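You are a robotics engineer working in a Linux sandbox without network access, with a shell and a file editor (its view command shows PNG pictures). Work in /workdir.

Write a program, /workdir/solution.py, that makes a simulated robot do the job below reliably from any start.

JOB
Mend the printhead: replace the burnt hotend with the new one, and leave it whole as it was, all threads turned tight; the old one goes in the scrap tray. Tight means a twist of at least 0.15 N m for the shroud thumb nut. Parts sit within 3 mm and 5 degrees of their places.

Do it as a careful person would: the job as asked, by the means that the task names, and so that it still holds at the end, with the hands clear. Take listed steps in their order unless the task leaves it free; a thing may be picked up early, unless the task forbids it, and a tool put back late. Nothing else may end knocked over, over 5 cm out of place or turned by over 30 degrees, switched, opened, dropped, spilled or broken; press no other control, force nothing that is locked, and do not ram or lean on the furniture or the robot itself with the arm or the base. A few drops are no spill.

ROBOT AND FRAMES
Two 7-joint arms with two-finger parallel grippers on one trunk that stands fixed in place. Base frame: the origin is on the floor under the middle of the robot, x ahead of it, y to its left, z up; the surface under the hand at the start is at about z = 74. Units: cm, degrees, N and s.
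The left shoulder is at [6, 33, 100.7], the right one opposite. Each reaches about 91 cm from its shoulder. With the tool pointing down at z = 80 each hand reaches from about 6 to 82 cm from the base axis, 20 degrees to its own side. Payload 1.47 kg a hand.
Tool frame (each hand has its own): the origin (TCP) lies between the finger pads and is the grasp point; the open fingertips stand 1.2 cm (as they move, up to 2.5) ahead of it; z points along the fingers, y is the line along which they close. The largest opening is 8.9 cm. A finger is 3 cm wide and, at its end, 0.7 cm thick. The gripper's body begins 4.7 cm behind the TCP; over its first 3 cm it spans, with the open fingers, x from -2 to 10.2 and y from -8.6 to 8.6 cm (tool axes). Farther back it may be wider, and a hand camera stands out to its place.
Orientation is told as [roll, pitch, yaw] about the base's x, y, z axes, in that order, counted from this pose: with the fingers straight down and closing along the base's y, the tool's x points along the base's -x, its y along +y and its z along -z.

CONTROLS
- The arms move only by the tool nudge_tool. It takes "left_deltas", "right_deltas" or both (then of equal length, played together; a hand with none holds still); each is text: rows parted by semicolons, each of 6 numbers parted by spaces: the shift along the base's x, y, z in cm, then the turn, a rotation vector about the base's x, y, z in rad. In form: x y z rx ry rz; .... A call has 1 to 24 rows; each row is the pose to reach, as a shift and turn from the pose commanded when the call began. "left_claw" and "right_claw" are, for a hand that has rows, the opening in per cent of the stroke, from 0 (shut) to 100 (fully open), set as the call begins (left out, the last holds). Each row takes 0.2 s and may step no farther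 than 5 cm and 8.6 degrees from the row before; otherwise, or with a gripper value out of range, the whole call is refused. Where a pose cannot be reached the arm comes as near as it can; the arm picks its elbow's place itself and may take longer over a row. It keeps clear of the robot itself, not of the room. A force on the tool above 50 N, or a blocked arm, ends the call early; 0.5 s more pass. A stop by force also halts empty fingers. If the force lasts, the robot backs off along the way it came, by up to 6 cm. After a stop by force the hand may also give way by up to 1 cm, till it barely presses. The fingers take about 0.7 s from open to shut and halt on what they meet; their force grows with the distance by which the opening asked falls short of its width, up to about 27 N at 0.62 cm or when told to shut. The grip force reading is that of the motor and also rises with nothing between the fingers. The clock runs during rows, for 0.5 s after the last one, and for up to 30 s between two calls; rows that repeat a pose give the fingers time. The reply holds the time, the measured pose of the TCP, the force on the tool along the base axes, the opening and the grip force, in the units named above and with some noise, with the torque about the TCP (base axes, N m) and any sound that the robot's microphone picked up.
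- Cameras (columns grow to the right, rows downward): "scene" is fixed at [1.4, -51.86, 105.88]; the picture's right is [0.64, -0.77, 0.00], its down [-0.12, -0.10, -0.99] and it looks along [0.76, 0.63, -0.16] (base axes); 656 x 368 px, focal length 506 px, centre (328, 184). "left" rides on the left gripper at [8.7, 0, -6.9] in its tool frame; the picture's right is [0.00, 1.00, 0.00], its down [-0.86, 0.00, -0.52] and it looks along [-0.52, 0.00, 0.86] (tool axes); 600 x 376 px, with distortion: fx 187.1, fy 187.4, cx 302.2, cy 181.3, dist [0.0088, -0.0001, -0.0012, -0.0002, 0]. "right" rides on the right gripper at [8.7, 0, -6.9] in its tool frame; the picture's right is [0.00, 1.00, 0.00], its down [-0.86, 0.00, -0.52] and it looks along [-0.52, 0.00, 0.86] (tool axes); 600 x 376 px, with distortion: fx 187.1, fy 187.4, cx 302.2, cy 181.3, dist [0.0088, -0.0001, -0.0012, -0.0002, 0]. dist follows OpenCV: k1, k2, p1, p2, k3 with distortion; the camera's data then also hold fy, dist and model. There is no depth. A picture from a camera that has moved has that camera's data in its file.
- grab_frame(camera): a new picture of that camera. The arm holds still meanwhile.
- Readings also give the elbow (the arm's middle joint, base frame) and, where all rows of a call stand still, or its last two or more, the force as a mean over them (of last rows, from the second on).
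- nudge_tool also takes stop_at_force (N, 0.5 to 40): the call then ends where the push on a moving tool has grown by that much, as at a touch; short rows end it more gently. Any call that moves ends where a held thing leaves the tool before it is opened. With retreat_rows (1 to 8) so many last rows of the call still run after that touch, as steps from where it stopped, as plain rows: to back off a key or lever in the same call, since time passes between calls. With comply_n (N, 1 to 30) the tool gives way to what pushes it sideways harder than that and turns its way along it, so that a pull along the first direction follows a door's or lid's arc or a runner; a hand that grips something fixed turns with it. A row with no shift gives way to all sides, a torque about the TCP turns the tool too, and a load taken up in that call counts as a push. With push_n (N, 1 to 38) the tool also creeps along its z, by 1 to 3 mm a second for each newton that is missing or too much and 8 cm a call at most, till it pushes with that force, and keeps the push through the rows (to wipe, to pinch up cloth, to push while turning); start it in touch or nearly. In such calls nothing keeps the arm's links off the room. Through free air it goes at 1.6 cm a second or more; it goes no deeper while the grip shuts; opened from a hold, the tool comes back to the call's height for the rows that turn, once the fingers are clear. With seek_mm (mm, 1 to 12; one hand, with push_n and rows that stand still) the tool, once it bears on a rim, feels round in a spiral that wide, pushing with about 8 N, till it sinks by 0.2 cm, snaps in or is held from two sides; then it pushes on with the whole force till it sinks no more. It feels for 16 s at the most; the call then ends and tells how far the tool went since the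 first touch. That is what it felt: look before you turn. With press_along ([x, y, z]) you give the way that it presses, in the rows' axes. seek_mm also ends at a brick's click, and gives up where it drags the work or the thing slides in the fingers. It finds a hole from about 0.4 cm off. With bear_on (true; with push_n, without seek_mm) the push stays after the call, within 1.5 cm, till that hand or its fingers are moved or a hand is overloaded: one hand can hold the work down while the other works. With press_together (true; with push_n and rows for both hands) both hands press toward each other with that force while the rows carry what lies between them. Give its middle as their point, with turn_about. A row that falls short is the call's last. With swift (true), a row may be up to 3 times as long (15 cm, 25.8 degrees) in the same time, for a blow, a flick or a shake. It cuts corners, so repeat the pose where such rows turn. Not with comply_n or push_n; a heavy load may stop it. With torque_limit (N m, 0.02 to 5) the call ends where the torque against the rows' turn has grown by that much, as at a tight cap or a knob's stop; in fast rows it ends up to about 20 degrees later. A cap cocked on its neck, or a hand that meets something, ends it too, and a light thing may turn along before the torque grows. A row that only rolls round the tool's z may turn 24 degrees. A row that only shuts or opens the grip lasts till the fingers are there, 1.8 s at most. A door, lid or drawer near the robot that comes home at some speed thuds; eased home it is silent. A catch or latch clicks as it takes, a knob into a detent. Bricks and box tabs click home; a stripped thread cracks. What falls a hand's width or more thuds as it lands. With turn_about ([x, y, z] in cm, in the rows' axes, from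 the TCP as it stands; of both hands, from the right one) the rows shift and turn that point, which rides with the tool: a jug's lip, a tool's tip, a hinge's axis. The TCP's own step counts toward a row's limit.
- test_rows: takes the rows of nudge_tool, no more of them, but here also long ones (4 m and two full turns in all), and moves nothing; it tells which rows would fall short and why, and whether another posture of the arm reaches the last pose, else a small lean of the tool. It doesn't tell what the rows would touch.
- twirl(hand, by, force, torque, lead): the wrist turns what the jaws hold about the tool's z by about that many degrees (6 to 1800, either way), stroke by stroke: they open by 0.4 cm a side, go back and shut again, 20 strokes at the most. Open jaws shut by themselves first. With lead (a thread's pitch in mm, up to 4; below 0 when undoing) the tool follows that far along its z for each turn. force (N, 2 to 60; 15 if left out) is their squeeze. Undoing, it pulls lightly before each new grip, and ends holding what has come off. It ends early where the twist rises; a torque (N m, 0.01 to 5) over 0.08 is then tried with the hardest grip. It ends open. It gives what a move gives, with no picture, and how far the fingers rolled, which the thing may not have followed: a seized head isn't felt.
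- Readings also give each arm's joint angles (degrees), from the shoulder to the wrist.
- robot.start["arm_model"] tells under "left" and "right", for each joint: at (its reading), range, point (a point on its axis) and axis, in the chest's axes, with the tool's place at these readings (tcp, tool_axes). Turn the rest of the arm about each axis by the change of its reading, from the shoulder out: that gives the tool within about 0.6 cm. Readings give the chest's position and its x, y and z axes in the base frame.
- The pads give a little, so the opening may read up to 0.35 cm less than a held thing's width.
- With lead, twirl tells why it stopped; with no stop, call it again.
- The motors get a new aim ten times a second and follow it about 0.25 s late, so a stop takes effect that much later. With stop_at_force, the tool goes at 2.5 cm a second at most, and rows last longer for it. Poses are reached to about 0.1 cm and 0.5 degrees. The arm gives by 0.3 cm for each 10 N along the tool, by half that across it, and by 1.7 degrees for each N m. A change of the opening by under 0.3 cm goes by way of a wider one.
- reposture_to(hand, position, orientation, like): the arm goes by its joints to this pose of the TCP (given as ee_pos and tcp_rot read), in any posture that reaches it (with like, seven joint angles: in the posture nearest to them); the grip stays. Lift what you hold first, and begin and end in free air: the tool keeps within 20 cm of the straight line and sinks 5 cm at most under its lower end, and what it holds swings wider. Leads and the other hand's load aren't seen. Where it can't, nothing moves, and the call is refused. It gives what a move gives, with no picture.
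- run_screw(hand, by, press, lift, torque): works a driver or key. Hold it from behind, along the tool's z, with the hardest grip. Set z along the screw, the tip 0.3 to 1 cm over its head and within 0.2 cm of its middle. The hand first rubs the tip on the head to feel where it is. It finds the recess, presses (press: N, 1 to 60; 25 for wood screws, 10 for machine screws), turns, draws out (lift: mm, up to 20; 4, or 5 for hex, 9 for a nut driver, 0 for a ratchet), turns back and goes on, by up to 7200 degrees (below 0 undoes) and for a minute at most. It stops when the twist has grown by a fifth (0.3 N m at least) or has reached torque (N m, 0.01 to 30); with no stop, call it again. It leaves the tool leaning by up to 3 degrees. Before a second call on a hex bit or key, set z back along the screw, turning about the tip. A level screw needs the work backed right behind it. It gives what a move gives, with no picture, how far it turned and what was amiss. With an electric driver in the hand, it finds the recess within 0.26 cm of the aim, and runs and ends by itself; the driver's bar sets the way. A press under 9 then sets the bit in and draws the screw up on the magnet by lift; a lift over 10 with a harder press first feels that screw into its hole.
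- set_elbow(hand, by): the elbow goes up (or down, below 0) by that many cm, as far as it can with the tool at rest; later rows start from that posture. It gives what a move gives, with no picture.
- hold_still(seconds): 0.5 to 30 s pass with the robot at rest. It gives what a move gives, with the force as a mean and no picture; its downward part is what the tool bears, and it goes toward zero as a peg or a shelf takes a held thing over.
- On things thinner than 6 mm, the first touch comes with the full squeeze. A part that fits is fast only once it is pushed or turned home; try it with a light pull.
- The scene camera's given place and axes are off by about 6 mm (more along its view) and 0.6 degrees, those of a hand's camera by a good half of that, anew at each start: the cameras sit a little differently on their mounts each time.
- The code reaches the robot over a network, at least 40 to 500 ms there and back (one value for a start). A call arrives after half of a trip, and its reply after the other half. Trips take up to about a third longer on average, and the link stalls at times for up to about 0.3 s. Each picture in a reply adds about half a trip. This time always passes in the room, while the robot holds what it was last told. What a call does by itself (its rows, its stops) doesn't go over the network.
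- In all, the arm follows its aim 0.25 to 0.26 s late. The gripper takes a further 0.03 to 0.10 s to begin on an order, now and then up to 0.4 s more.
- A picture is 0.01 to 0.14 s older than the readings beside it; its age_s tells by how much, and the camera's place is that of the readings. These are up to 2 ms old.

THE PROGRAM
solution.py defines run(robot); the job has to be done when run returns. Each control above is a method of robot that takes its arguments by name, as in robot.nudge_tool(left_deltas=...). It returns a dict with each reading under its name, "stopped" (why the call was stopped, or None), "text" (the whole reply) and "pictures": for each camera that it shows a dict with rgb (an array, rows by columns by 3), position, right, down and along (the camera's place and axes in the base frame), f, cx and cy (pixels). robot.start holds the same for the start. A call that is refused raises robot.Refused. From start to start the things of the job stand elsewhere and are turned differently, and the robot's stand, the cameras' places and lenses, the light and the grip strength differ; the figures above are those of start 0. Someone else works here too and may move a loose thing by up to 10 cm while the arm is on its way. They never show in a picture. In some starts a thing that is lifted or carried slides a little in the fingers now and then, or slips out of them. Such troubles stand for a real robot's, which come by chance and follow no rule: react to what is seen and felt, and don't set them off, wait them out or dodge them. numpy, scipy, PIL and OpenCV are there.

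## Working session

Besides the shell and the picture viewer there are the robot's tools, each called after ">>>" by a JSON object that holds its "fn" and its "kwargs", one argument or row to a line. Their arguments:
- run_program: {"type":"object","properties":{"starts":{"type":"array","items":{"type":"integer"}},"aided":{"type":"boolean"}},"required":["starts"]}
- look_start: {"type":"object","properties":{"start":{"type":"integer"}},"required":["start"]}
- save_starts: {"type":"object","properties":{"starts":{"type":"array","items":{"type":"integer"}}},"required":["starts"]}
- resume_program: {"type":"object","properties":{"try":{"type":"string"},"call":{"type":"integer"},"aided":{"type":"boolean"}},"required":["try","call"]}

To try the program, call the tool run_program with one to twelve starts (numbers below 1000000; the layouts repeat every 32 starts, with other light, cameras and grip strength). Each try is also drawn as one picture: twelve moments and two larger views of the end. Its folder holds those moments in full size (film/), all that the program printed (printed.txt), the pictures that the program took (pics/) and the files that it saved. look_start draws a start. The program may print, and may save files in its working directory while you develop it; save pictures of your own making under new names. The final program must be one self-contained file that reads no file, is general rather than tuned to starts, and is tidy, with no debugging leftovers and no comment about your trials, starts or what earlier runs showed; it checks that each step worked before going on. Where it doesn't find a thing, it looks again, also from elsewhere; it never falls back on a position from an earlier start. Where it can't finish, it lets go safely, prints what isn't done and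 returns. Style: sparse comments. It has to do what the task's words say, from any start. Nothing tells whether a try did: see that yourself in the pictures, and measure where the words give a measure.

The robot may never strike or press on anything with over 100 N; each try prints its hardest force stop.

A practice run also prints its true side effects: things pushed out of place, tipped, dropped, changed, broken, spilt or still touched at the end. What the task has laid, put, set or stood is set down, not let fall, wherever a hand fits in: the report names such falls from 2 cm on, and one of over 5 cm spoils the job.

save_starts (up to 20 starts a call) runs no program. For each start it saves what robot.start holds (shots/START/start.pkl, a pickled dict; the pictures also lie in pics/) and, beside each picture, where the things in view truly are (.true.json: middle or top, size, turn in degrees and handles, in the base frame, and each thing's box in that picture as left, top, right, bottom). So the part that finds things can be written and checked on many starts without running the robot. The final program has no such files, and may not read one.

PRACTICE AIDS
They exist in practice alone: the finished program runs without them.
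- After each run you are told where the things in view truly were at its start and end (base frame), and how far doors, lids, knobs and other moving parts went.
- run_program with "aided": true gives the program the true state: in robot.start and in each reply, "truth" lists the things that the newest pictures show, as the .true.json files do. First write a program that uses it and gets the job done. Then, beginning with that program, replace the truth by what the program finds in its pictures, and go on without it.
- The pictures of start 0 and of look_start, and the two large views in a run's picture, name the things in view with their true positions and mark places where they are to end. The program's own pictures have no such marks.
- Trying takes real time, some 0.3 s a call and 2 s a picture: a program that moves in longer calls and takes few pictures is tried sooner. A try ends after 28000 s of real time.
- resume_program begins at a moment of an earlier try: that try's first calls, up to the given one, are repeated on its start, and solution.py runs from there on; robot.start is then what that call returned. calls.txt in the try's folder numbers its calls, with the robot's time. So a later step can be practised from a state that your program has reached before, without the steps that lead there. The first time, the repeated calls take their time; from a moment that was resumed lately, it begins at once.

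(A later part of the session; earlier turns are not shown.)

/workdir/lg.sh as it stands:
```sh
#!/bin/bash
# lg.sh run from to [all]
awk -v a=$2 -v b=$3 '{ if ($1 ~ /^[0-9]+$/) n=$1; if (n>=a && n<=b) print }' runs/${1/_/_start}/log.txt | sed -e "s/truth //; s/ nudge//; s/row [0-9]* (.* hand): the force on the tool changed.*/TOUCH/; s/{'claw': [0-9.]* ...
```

```bash
cd /workdir; F='^   \(nut\|fan\|new\|scrap\|leaf\|stepper\|fit\)'; ./lg.sh 024_38 109 118 | grep -v "$F"; echo; ./lg.sh 024_34 46 53 | grep -v '^   \(fan\|new\|scrap\|leaf\|stepper\|fit\|burnt\)'
```

```text
 109  540.9 r 2 [72.32,-19.15,81.37] y-39.2 w 3.66 F [-0.8,-0.2,0.3] J7 -146.1   
PRINT Trying again: DROP burnt hotend at [6.1,-20.1,5.1].
 110  545.5 r 20 [35.93,-29.99,100.21] y-30.2 w 3.66 F [-0.3,-1.1,-0.6] J7 -113.9   
 111  550.7 l 20 [59.23,-8.12,90.57] y-1.5 t[0.1,-17.1] w 8.92 F [0.6,-0.5,-0.1] J7 -130.3   
 112  552.7 l 7 [65.43,-18.24,87.68] y-10.1 t[0.1,-22.3] w 8.92 F [0.9,-1.0,1.2] J7 -137.9   
 113 look left
 114  555.0 l 8 [59.27,-18.24,97.04] y-10.1 t[0.1,-22.1] w 8.92 F [-0.6,-1.3,-0.3] J7 -134.1   
 115 look left
 116  556.9 l 20 [60.46,-17.04,96.78] y18.3 t[-0.2,-21.8] w 8.92 F [0.3,0.3,-0.9] J7 -112.5   
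PRINT Trying again: the left hand does not get to its place.
 117  559.1 l 8 [65.33,-18.01,87.85] y-10.0 t[-0.1,-22.3] w 8.92 F [0.3,-0.4,-0.2] J7 -139.1   
 118 look left

  46  418.6 l 2 [66.6,3.98,84.58] y-32.7 w 3.78 F [0.3,0.2,-0.2] J7 163.5   
PRINT Trying again: DROP thumb nut at [0.1,-6.6,8.4].
  47  423.2 l 19 [68.69,4.62,89.42] y-160.1 w 8.89 F [0.4,-0.3,0.0] J7 43.8   
  48 look left
  49  427.1 l 14 [67.16,-6.12,83.18] y-100.2 t[0.1,-21.7] w 8.89 F [0.0,0.6,1.0] J7 96.8   
  50 look left
   nut [66.6,-8.0,74.9] -16.0 0 [74.0,75.7] in tool [1.25,-0.23,8.41]
  51  429.3 l 20 [67.01,-5.67,83.04] y-119.3 t[0.1,-17.1] w 8.89 F [-0.1,-0.1,-0.3] J7 86.4   
PRINT Trying again: the left hand does not get to its place.
  52  430.6 l 11 [67.09,-4.28,84.62] y-124.2 t[0.5,-15.1] w 8.89 F [0.7,-0.3,0.9] J7 81.5   
  53 look left
   nut [66.6,-8.0,74.9] -16.0 0 [74.0,75.7] in tool [-0.7,1.6,10.27]
```

```bash
cd /workdir && F='^   \(nut\|fan\|new\|scrap\|leaf\|stepper\)'; ./lg.sh 024_62 63 100 | grep -v "$F"
```

```text
  63  453.5 l 2 [64.13,22.08,82.88] y-179.8 w 3.67 F [0.2,-0.2,-0.2] J7 11.6   
PRINT Trying again: DROP burnt hotend at [-1.8,1.6,6.6].
  64  455.4 l 6 [65.07,19.9,84.84] y-160.2 w 8.89 F [0.4,0.0,-0.4] J7 31.9   
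  65 look left
   burnt hotend [56.6,23.8,75.1] 98.0 90 [74.0,76.2] in tool [-6.68,-6.52,9.73]
  66  459.5 l 15 [65.95,21.96,84.86] y109.9 w 8.89 F [-0.1,0.3,-0.2] J7 -53.8   
  67 look left
   burnt hotend [56.6,23.8,75.1] 98.0 90 [74.0,76.2] in tool [-4.93,8.18,9.74]
  68  463.5 l 15 [68.04,20.92,84.77] y20.2 w 8.89 F [0.0,0.3,0.2] J7 -136.0   
  69 look left
   burnt hotend [56.6,23.8,75.1] 98.0 90 [74.0,76.2] in tool [9.78,6.62,9.66]
     == find_fins cpu 0.7 (0.057,'[71.25,22.22,75.2] y-1.2')
  70  466.4 l 6 [62.6,21.26,89.41] y19.8 w 8.89 F [-0.8,0.5,0.1] J7 -137.3   
  71 look left
   burnt hotend [56.6,23.8,75.1] 98.0 90 [74.0,76.2] in tool [4.76,4.45,14.31]
  72  468.8 l 7 [57.66,24.17,83.61] y20.3 w 8.89 F [-0.1,0.1,0.1] J7 -138.3   
  73 look left
   burnt hotend [56.6,23.8,75.1] 98.0 90 [74.0,76.2] in tool [1.09,0.02,8.51]
  74  472.9 l 15 [56.42,24.88,83.16] y109.9 w 8.89 F [-0.2,0.6,-0.6] J7 -54.7   
  75 look left
   burnt hotend [56.6,23.8,75.1] 98.0 90 [74.0,76.2] in tool [1.1,0.2,8.06]
  76  476.9 l 15 [55.83,23.4,83.4] y-160.2 w 8.89 F [0.5,-0.1,0.0] J7 32.2   
  77 look left
   burnt hotend [56.6,23.8,75.1] 98.0 90 [74.0,76.2] in tool [0.89,-0.14,8.3]
   fit grey [56.5,23.91,75.1] y129.9 moved [-0.09,-0.01,0.0] score 0.59
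     == recognise cpu 1.1 ([56.5,23.91,75.1],'x',[-0.64,0.77,0.0],'z',[0.0,0.0,1.0])
     == plan cpu 0.2 ('burnt hotend','left','cost 10.7',(0,-25,0),'to','[78.78,-2.5,75.5] y0.0',True)
     == take burnt hotend left (0,-25,0) cost 10.7
  78  482.6 l 15 [57.58,22.51,81.69] y130.1 t[-0.1,-25.0] w 4.0 F [0.0,-0.6,-0.1] J7 -22.2   
  79 look left
   burnt hotend [56.6,23.8,75.1] 98.0 90 [74.0,76.2] in tool [1.32,-0.07,6.66]
   fit grey [56.14,24.31,75.1] y132.7 moved [-0.37,0.4,0.0] score 0.45
PRINT Trying again: the burnt hotend is not where it was.
  80  487.7 l 20 [67.85,21.07,84.73] y20.1 w 8.87 F [0.4,0.2,0.5] J7 -134.5   
  81 look left
   burnt hotend [56.6,23.8,75.1] 98.0 90 [74.0,76.2] in tool [9.61,6.43,9.65]
  82  491.7 l 15 [65.98,21.87,84.93] y109.8 w 8.87 F [-1.1,0.9,0.3] J7 -51.4   
  83 look left
   burnt hotend [56.6,23.8,75.1] 98.0 90 [74.0,76.2] in tool [-5.01,8.17,9.82]
  84  495.7 l 15 [65.11,19.99,84.87] y-160.0 w 8.87 F [0.9,0.2,0.4] J7 34.0   
  85 look left
   burnt hotend [56.6,23.8,75.1] 98.0 90 [74.0,76.2] in tool [-6.69,-6.51,9.76]
     == find_fins cpu 0.7 (0.054,'[71.33,22.62,75.45] y-1.9')
  86  498.8 l 7 [58.57,24.55,89.38] y-160.1 w 8.87 F [1.2,0.4,-0.1] J7 29.9   
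  87 look left
   burnt hotend [56.6,23.8,75.1] 98.0 90 [74.0,76.2] in tool [-2.11,0.01,14.28]
  88  501.0 l 6 [55.53,23.2,83.45] y-160.0 w 8.87 F [0.2,0.9,-0.1] J7 32.6   
  89 look left
   burnt hotend [56.6,23.8,75.1] 98.0 90 [74.0,76.2] in tool [1.23,-0.15,8.35]
  90  505.0 l 15 [56.15,24.54,83.23] y110.3 w 8.87 F [0.6,-0.2,0.4] J7 -55.0   
  91 look left
   burnt hotend [56.6,23.8,75.1] 98.0 90 [74.0,76.2] in tool [0.86,-0.15,8.13]
  92  509.0 l 15 [57.47,23.78,83.39] y20.1 w 8.87 F [0.0,-0.4,0.1] J7 -139.3   
  93 look left
   burnt hotend [56.6,23.8,75.1] 98.0 90 [74.0,76.2] in tool [0.81,0.3,8.29]
   fit grey [56.46,23.93,75.1] y130.8 moved [-0.1,0.01,0.0] score 0.59
     == recognise cpu 1.1 ([56.46,23.93,75.1],'x',[-0.65,0.76,0.0],'z',[0.0,0.0,1.0])
     == plan cpu 0.3 ('burnt hotend','left','cost 7.6',(0,0,0),'to','[50.48,23.57,75.1] y130.8',False)
     == take burnt hotend left (0,0,0) cost 7.6
  94  515.7 l 19 [56.49,23.12,81.77] y130.6 t[-12.9,0.3] w 4.43 F [0.1,-0.9,-0.5] J7 -17.7   
  95 look left
   burnt hotend [56.6,23.8,75.1] 98.0 90 [74.0,76.2] in tool [-0.48,0.98,6.62]
   fit grey [56.36,24.06,75.1] y138.5 moved [-0.1,0.12,0.0] score 0.50
  96  518.0 l 5 [56.39,23.31,80.22] y138.7 t[-13.1,-0.2] w 3.45 F [0.6,0.8,-0.3] J7 -8.2   
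  97  520.8 l 9 [56.61,23.23,77.67] y138.7 t[-13.2,-0.2] w 3.45 F [-0.9,0.0,0.6] J7 -6.1 {'force': 5.0}   TOUCH
  98  521.9 l 2 [56.6,23.22,77.67] y138.7 t[-13.1,-0.2] w 3.45 F [0.0,-0.1,0.9] J7 -6.2   
  99  523.6 l 5 [56.63,23.35,82.15] y138.7 t[-13.1,-0.2] w 3.45 F [-0.2,-0.5,0.5] J7 -9.8   
PRINT Trying again: the fingers did not get hold of the burnt hotend.
 100  528.3 l 20 [67.85,20.9,84.9] y20.0 w 8.89 F [-0.5,0.5,0.4] J7 -136.7   
```

```bash
cd /workdir && ls && wc -l src/*.py
```

```text
ba0.py
build.py
cal0.npy
col.py
dev.py
ed.py
exp1.py
exp10.py
exp11.py
exp12.py
exp2.py
exp3.py
exp4.py
exp5.py
exp6.py
exp7.py
exp8.py
exp9.py
hooks.py
lay.pkl
lg.sh
lib0.py
look.py
mklay.py
mock.py
mock2.py
mont.py
pics
runs
shots
solution.py
src
src_v1
src_v2
start0
summ.py
sv.py
t1.py
t2.py
t3.py
t4.py
t_ba.py
v
vis0.py
x_burnt.py
x_drop.py
  101 src/a_head.py
  150 src/b_view.py
  119 src/c_fit.py
  151 src/d_hand.py
  258 src/e_scene.py
  326 src/f_handling.py
  264 src/g_job.py
 1369 total
```

```bash
cd /workdir && cat src/a_head.py src/b_view.py src/c_fit.py
```

```text
"""Replace the printhead's burnt hotend: take the head apart, swap the hotend, put it together again."""
from collections import namedtuple
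from functools import lru_cache
from itertools import combinations, islice, permutations, product

import cv2
import numpy as np
from scipy.optimize import least_squares
from scipy.spatial.transform import Rotation

BENCH = 74.0
UP = np.array([0.0, 0.0, 1.0])
TOOL_DOWN = np.diag([-1.0, 1.0, -1.0])

# Heights over the bench and sizes of the printhead, cm.
STUD_SPAN = 4.8
STUD_TOP = 6.55
EAR_TOP = 5.5
HOTEND_AXIS = 4.0
THREAD_LENGTH = 0.48
THREAD_PITCH_MM = 0.8
THREAD_DEGREES = 2160
TIGHT = 0.22
TRAY_FLOOR = 0.4
CARD_LEAN = 28
CARD_WIDTH = 42.0


class Trouble(Exception):
    """A step did not work out, and may be tried again."""


class GiveUp(Exception):
    """The job cannot be finished."""


class Pose(namedtuple("Pose", "p R")):
    def apply(self, points):
        return self.p + np.asarray(points, float) @ self.R.T

    def local(self, points):
        return (np.asarray(points, float) - self.p) @ self.R

    def times(self, other):
        return Pose(self.apply(other.p), self.R @ other.R)

    def inverse(self):
        return Pose(-self.R.T @ self.p, self.R.T)

    def shifted(self, by):
        return Pose(self.p + np.asarray(by, float), self.R)


def turn(axis, degrees):
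    return Rotation.from_euler(axis, degrees, degrees=True).as_matrix()


def angle_between(a, b):
    return np.degrees(Rotation.from_matrix(a @ b.T).magnitude())


def heading(vector):
    return np.degrees(np.arctan2(vector[1], vector[0]))


def wrap(degrees):
    return (degrees + 180) % 360 - 180


def unit(vector):
    return vector / max(np.linalg.norm(vector), 1e-9)


def flat_distance(a, b):
    return np.linalg.norm(np.asarray(a)[..., :2] - np.asarray(b)[..., :2], axis=-1)


def ramp(value, low, high):
    return np.clip((value - low) / (high - low), 0, 1)


def grid(*axes):
    return np.stack(np.meshgrid(*axes, indexing="ij"), -1)


def box(xs, ys, zs):
    return grid(xs, ys, zs).reshape(-1, 3).astype(float)


def filled(xs, ys, zs, spacing=0.8):
    return grid(*(np.linspace(a, b, int(abs(b - a) / spacing) + 2) for a, b in (xs, ys, zs))).reshape(-1, 3)


def tool_axes(yaw, pitch=0.0):
    return turn("z", yaw) @ turn("y", pitch) @ TOOL_DOWN


def fingertip_reach(width):
    return np.interp(width, [0, 1.9, 3.1, 4.4, 6.2, 8.85], [2.45, 2.52, 2.5, 2.36, 2.07, 1.22])


# ---------------------------------------------------------------- pictures

class View:
    """A hand camera's picture, with its geometry and soft masks of the job's colours."""

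    def __init__(self, picture, mount, width):
        self.data = picture
        self.mount = mount
        self.width = width
        self.rgb = np.asarray(picture["rgb"], np.float32)
        u, _, v = np.linalg.svd(np.array([picture["right"], picture["down"], picture["along"]], float).T)
        self.nominal = Pose(np.array(picture["position"], float), u @ v)
        self.focal = np.array([picture["f"], picture.get("fy", picture["f"])], float)
        self.centre = np.array([picture["cx"], picture["cy"]], float)
        self.dist = np.array(picture.get("dist", np.zeros(5)), float)
        self.size = np.array(self.rgb.shape[1::-1])
        self.masks = self._colours()

    def camera(self, mount=None):
        mount = self.mount if mount is None else mount
        return self.nominal.times(Pose(mount[:3], Rotation.from_rotvec(mount[3:6]).as_matrix()))

    def tool(self):
        axes = np.array([[0, -0.8568, -0.5157], [1, 0, 0], [0, -0.5157, 0.8568]])
        return self.nominal.times(Pose(np.array([8.7, 0, -6.9]), axes).inverse())

    def project(self, points, camera=None):
        q = (camera or self.camera()).local(points)
        depth = np.maximum(q[..., 2], 0.05)
        x, y = q[..., 0] / depth, q[..., 1] / depth
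        k1, k2, p1, p2, _ = self.dist
        r = np.minimum(x * x + y * y, 6)
        gain = 1 + r * (k1 + r * k2)
        bent = np.stack([x * gain + 2 * p1 * x * y + p2 * (r + 2 * x * x),
                         y * gain + p1 * (r + 2 * y * y) + 2 * p2 * x * y], -1)
        return np.clip(bent * self.focal + self.centre, -5000, 5000)

    def ray(self, pixel):
        plain = cv2.undistortPoints(((np.asarray(pixel, float) - self.centre) / self.focal).reshape(1, 1, 2),
                                    np.eye(3), self.dist).ravel()
        return unit(self.camera().R @ [plain[0], plain[1], 1])

    def on_plane(self, pixel, z):
        origin, ray = self.camera().p, self.ray(pixel)
        return origin + ray * (z - origin[2]) / min(ray[2], -1e-3)

    def sample(self, image, points):
        pixels = self.project(points).astype(np.float32)
        if pixels.ndim == 2:
            return cv2.remap(image, pixels[None, :, 0], pixels[None, :, 1], cv2.INTER_LINEAR)[0]
        return cv2.remap(image, pixels[..., 0], pixels[..., 1], cv2.INTER_LINEAR)

    def covered(self, solids):
        """1 where any of some convex solids, given by their corners, would show."""
        mask = np.zeros(self.rgb.shape[:2], np.float32)
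        for corners in solids:
            cv2.fillConvexPoly(mask, cv2.convexHull(self.project(corners).astype(np.int32)), 1)
        return mask

    def hide(self, solids):
        shown = 1 - cv2.dilate(self.covered(solids), np.ones((5, 5)))
        self.masks.update({name: mask * shown for name, mask in self.masks.items() if name != "light"})

    def _open_pixels(self):
        """1 where the hand's own fingers and body do not hide the scene."""
        tip, half = fingertip_reach(self.width), self.width / 2
        solids = [box((-2, 2), (-5.5, 5.5), (-7, -4.2))]
        for side in (-1, 1):
            solids.append(box((-1.6, 1.6), (side * (half - 0.08), side * (half + 0.85)), (tip - 5.5, tip + 0.1)))
            solids.append(box((-1.6, 1.6), (side * half, side * (half + 1.4)), (tip - 5.5, tip - 1.8)))
            solids.append(np.vstack([box((-1.9, 1.9), (side * half, side * (half + 2.2)), (tip - 5.5, tip - 4.2)),
                                     box((-1.9, 1.9), (side * 1.5, side * 7), (-7, -6))]))
        return 1 - self.covered(map(self.tool().apply, solids))

    def _colours(self):
        smooth = cv2.GaussianBlur(self.rgb, (0, 0), 0.6) + 4
        red, green, blue = np.log(smooth).transpose(2, 0, 1)
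        chroma = np.dstack([red - green, blue - green, np.log(smooth.mean(-1))])
        clear = self._open_pixels()
        spots = grid(np.arange(44, 80, 0.7), np.arange(-22, 36, 0.7), [BENCH])[:, :, 0]
        found = self.sample(chroma, spots)[self.sample(clear, spots) > 0.9]
        found = found[(abs(found[:, 0] - 0.28) < 0.22) & (abs(found[:, 1] + 0.33) < 0.27)]
        bench = np.median(found, 0) if len(found) > 50 else np.array([0.24, -0.29, np.median(chroma[..., 2])])
        u, v, light = (chroma - bench.astype(np.float32)).transpose(2, 0, 1)
        lit = ramp(smooth.max(-1), 16, 24)
        warm = u + 0.3 * v
        plain = np.hypot(u + 0.24, v - 0.29)
        hue = np.expm1(v - 0.29) / np.maximum(np.expm1(u + 0.24), 0.05)
        masks = {
            "green": ramp(np.minimum(-u - 0.2, 0.2 - v + 0.5 * (-u - 0.4)), 0.03, 0.2) * lit,
            "blue": ramp(np.minimum(v - 0.38, -u - 0.15), 0.03, 0.2) * lit,
            "red": ramp(u, 0.1, 0.4) * ramp(hue, -0.62, -0.45) * lit,
            "orange": ramp(warm, 0.05, 0.15) * ramp(-hue, 0.4, 0.55) * lit,
            "yellow": ramp(-v - 1.2 * u, 0.25, 0.4) * ramp(-abs(u), -0.3, -0.2) * lit,
            "white": ramp(-plain, -0.25, -0.17) * ramp(light, -0.35, 0.05),
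            "grey": ramp(-light, 0.2, 0.6) * ramp(-plain, -0.33, -0.23),
            "bench": ramp(-abs(warm), -0.12, -0.08) * ramp(-abs(v + 0.08), -0.36, -0.28) * ramp(light, -1.0, -0.8),
        }
        # The tray tints what lies in it, so there anything that is not yellow counts as grey.
        tray = cv2.morphologyEx(masks["yellow"] * clear, cv2.MORPH_OPEN, np.ones((3, 3)))
        tray = np.maximum(cv2.morphologyEx(tray, cv2.MORPH_CLOSE, np.ones((45, 45))), masks["yellow"])
        masks["grey"] = np.maximum(masks["grey"], (tray - masks["yellow"]) * ramp(-light, 0, 0.3))
        masks["yellow"] = tray
        masks = {name: mask.astype(np.float32) * clear for name, mask in masks.items()}
        masks["clear"] = clear
        masks["light"] = light
        return masks

    def blobs(self, colour, least):
        """(pixel, area) of each patch of a colour that has at least so many pixels."""
        mask = cv2.morphologyEx((self.masks[colour] > 0.5).astype(np.uint8), cv2.MORPH_CLOSE, np.ones((3, 3)))
        count, _, stats, middles = cv2.connectedComponentsWithStats(mask)
        return [(middles[i], stats[i, cv2.CC_STAT_AREA]) for i in range(1, count) if stats[i, cv2.CC_STAT_AREA] >= least]

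    def stripes(self, plane):
        """Strength and direction (as a doubled angle) of fine stripes that fill patches of a grid of points."""
        light = self.sample(self.masks["light"], plane)
        dx, dy = np.gradient(light - cv2.GaussianBlur(light, (0, 0), 1))
        field = cv2.GaussianBlur(np.dstack([dx * dx - dy * dy, 2 * dx * dy]), (0, 0), 2)
        size = np.linalg.norm(field, axis=2) + 1e-12
        shown = self.sample(self.masks["clear"] * (self.masks["red"] < 0.5), plane)
        return field * (cv2.erode(size ** 0.25 * shown, np.ones((17, 17)), borderValue=0) / size)[..., None]

    def disc(self, guess, kind):
        """Pixel of the middle of the fan's hub or of a nut's insert near a guessed place, or None."""
        if kind == "hub":
            radius, image = 0.78, self.rgb.mean(-1)
        else:
            radius, image = 0.43, self.rgb @ np.float32([2, -1, -1])
        angles = np.arange(32) * np.pi / 16
        spokes = np.stack([np.cos(angles), np.sin(angles), 0 * angles], 1)
        radii = radius + np.arange(-0.28, 0.29, 0.01)
        middle = np.array(guess, float)
        for _ in range(5):
            profiles = cv2.GaussianBlur(self.sample(image, middle + spokes[:, None] * radii[:, None]), (21, 1), 4)
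            edge = radii[np.gradient(profiles, axis=1).argmin(1)]
            circle = least_squares(lambda x: (spokes + UP) @ x - edge, [0, 0, radius], loss="cauchy", f_scale=0.03)
            middle[:2] += circle.x[:2]
        on_circle = (abs(circle.fun) < 0.06) * self.sample(self.masks["clear"], middle + spokes * radius)
        return self.project(middle) if on_circle.mean() > 0.78 and abs(circle.x[2] - radius) < 0.1 else None


def triangulate(sights):
    """The point nearest to the rays of (view, pixel) pairs, and its worst distance from them."""
    origins = [view.camera().p for view, _ in sights]
    across = [np.eye(3) - np.outer(ray, ray) for ray in (view.ray(pixel) for view, pixel in sights)]
    point = np.linalg.lstsq(np.vstack(across), np.concatenate([a @ o for a, o in zip(across, origins)]), rcond=None)[0]
    return point, max(np.linalg.norm(a @ (point - o)) for a, o in zip(across, origins))




# ---------------------------------------------------------------- shapes

def cylinder(radius, low, high, axis=2, at=(0, 0)):
    angles = np.arange(14) * np.pi / 7
    points = [(at[0] + radius * np.cos(a), at[1] + radius * np.sin(a), h) for a in angles for h in (low, high)]
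    return np.roll(points, axis - 2, axis=1)


class Shape:
    """Convex, coloured pieces stacked along one axis. Rests are its ways of lying: turns about its y."""

    def __init__(self, axis, pieces, rests=(0,)):
        self.axis = axis
        self.pieces = pieces
        self.rests = rests
        self.colours = list(dict.fromkeys(colour for colour, _ in pieces if colour))
        self.corners = np.vstack([points for _, points in pieces])
        self.boxes = [(points.min(0), points.max(0)) for _, points in pieces if np.ptp(points, axis=0).all()]
        self.points = np.vstack([filled(*zip(low, high)) for low, high in self.boxes])
        self.area = np.prod(np.ptp(self.corners, axis=0)[:2])

    def lying(self, point, yaw, rest=0):
        axes = turn("z", yaw) @ turn("y", -rest)
        return Pose(np.array([point[0], point[1], BENCH - (self.corners @ axes.T)[:, 2].min()]), axes)

    def draw(self, view, pose, pixels, softness, grow):
        camera = view.camera()
        eye = pose.local(camera.p)[self.axis]
        layers = np.zeros((len(self.colours), len(pixels)))
        for colour, points in sorted(self.pieces, key=lambda piece: -self._gap(piece[1], eye)):
            corners = view.project(pose.apply(points), camera)
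            outline = corners[cv2.convexHull(corners.astype(np.float32), returnPoints=False).ravel()]
            edges = np.roll(outline, -1, 0) - outline
            normals = edges[:, ::-1] * [1, -1] / (np.linalg.norm(edges, axis=1)[:, None] + 1e-9)
            outside = (normals @ pixels.T - (normals * outline).sum(1)[:, None]).max(0) - (grow if colour else 0)
            cover = 0.5 - 0.5 * np.tanh(0.85 * outside / softness)
            layers *= 1 - cover
            if colour:
                layers[self.colours.index(colour)] += cover
        return layers

    def _gap(self, points, eye):
        along = points[:, self.axis]
        return max(along.min() - eye, eye - along.max(), 0)


def hotend_shape(fins, block):
    return Shape(0, [(None, cylinder(0.3, -3.5, -2.85, 0)), (block, box((-2.85, -1.7), (-0.8, 0.8), (-0.8, 0.8))),
                     (fins, box((-1.4, 1.4), (-1.1, 1.1), (-1.1, 1.1))), (fins, cylinder(0.55, 1.4, 2.15, 0)),
                     (fins, cylinder(0.8, 2.15, 2.55, 0))])


NEW_HOTEND = hotend_shape("red", "blue")
BURNT_HOTEND = hotend_shape("grey", "grey")
NUT = Shape(2, [("green", cylinder(0.62, -0.85, -0.55)), ("green", cylinder(1.08, -0.55, 0.85)),
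                (None, cylinder(0.43, 0.85, 0.85)), (None, cylinder(0.3, -0.85, -0.85))], (0, 90, 180))
SHROUD = Shape(2, [("orange", box((-2.3, 2.3), (-2.3, -2.0), (-1.4, 0.1))),
                   ("orange", box((-2.3, 2.3), (2.0, 2.3), (-1.4, 0.1))),
                   ("orange", box((-2.3, 2.3), (-2.3, 2.3), (0.1, 0.4))),
                   ("orange", box((-0.88, 0.88), (-5.7, 5.7), (0.1, 0.4))),
                   (None, box((-2, 2), (-2, 2), (0.4, 1.4)))], (0, 90, 180))
TRAY = Shape(2, [("yellow", box((-6.4, 6.4), (-4.9, 4.9), (-1.4, 1.4)))])


class Outline:
    """What a picture shows of a shape's colours round the place where it is expected."""

    def __init__(self, shape, view, pose, blur):
        self.shape, self.view = shape, view
        self.softness = np.hypot(blur, 0.6)
        corners = view.project(pose.apply(shape.corners))
        margin = 4 + 3.5 * blur
        low = np.clip(corners.min(0) - margin, 0, view.size - 1).astype(int)
        high = np.clip(corners.max(0) + margin, 0, view.size - 1).astype(int) + 1
        step = max(1, round(np.sqrt(np.prod(high - low) / 3000) * (1 + 0.2 * blur)))
        self.pixels = grid(np.arange(low[0], high[0], step), np.arange(low[1], high[1], step)).reshape(-1, 2)
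        at = self.pixels[:, 1], self.pixels[:, 0]
        clear = cv2.GaussianBlur(view.masks["clear"], (0, 0), blur)[at]
        self.seen = np.array([cv2.GaussianBlur(view.masks[c], (0, 0), blur)[at] for c in shape.colours])
        self.seen /= np.maximum(clear, 0.05)
        # Where neither the bench nor the shape shows, something else may be hiding it.
        known = cv2.dilate(sum(view.masks[c] for c in ["bench"] + shape.colours), np.ones((3, 3)))[at]
        self.weight = view.masks["clear"][at] * (0.4 + 0.6 * ramp(known, 0.2, 0.6))
        self.scale = 12 * step * np.sqrt(self.softness / (np.ptp(corners, axis=0).sum() + 1))

    def misfit(self, pose, grow):
        drawn = self.shape.draw(self.view, pose, self.pixels, self.softness, grow)
        return ((drawn - self.seen) * self.weight * self.scale).ravel()

    def overlap(self, pose):
        drawn = self.shape.draw(self.view, pose, self.pixels, self.softness, 0.3)
        weight = self.weight * np.where(drawn.sum(0) > 0.02, 1, 0.5)
        return (np.minimum(drawn, self.seen) * weight).sum() / ((np.maximum(drawn, self.seen) * weight).sum() + 10)


def fit(shape, views, start, spread, axes=np.eye(3), blurs=(2.5, 0.8)):
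    """The pose near start that matches the views best, and how well (0 to 1).

    spread: how far it may be expected to be off, along the axes in cm and about them in degrees.
    """
    spread = np.array(spread, float)
    free = spread > 0

    def posed(values):
        change = np.zeros(6)
        change[free] = values[1:] * spread[free]
        spin = Rotation.from_rotvec(axes @ np.radians(change[3:])).as_matrix()
        return Pose(start.p + axes @ change[:3], spin @ start.R)

    values = np.zeros(1 + free.sum())
    for blur in blurs:
        outlines = [Outline(shape, view, posed(values), blur) for view in views]
        values = least_squares(
            lambda x: np.concatenate([o.misfit(posed(x), 0.3 + 0.6 * x[0]) for o in outlines] + [x]),
            values, x_scale="jac", ftol=2e-3, max_nfev=12).x
    pose = posed(values)
    return pose, np.mean([outline.overlap(pose) for outline in outlines])
```

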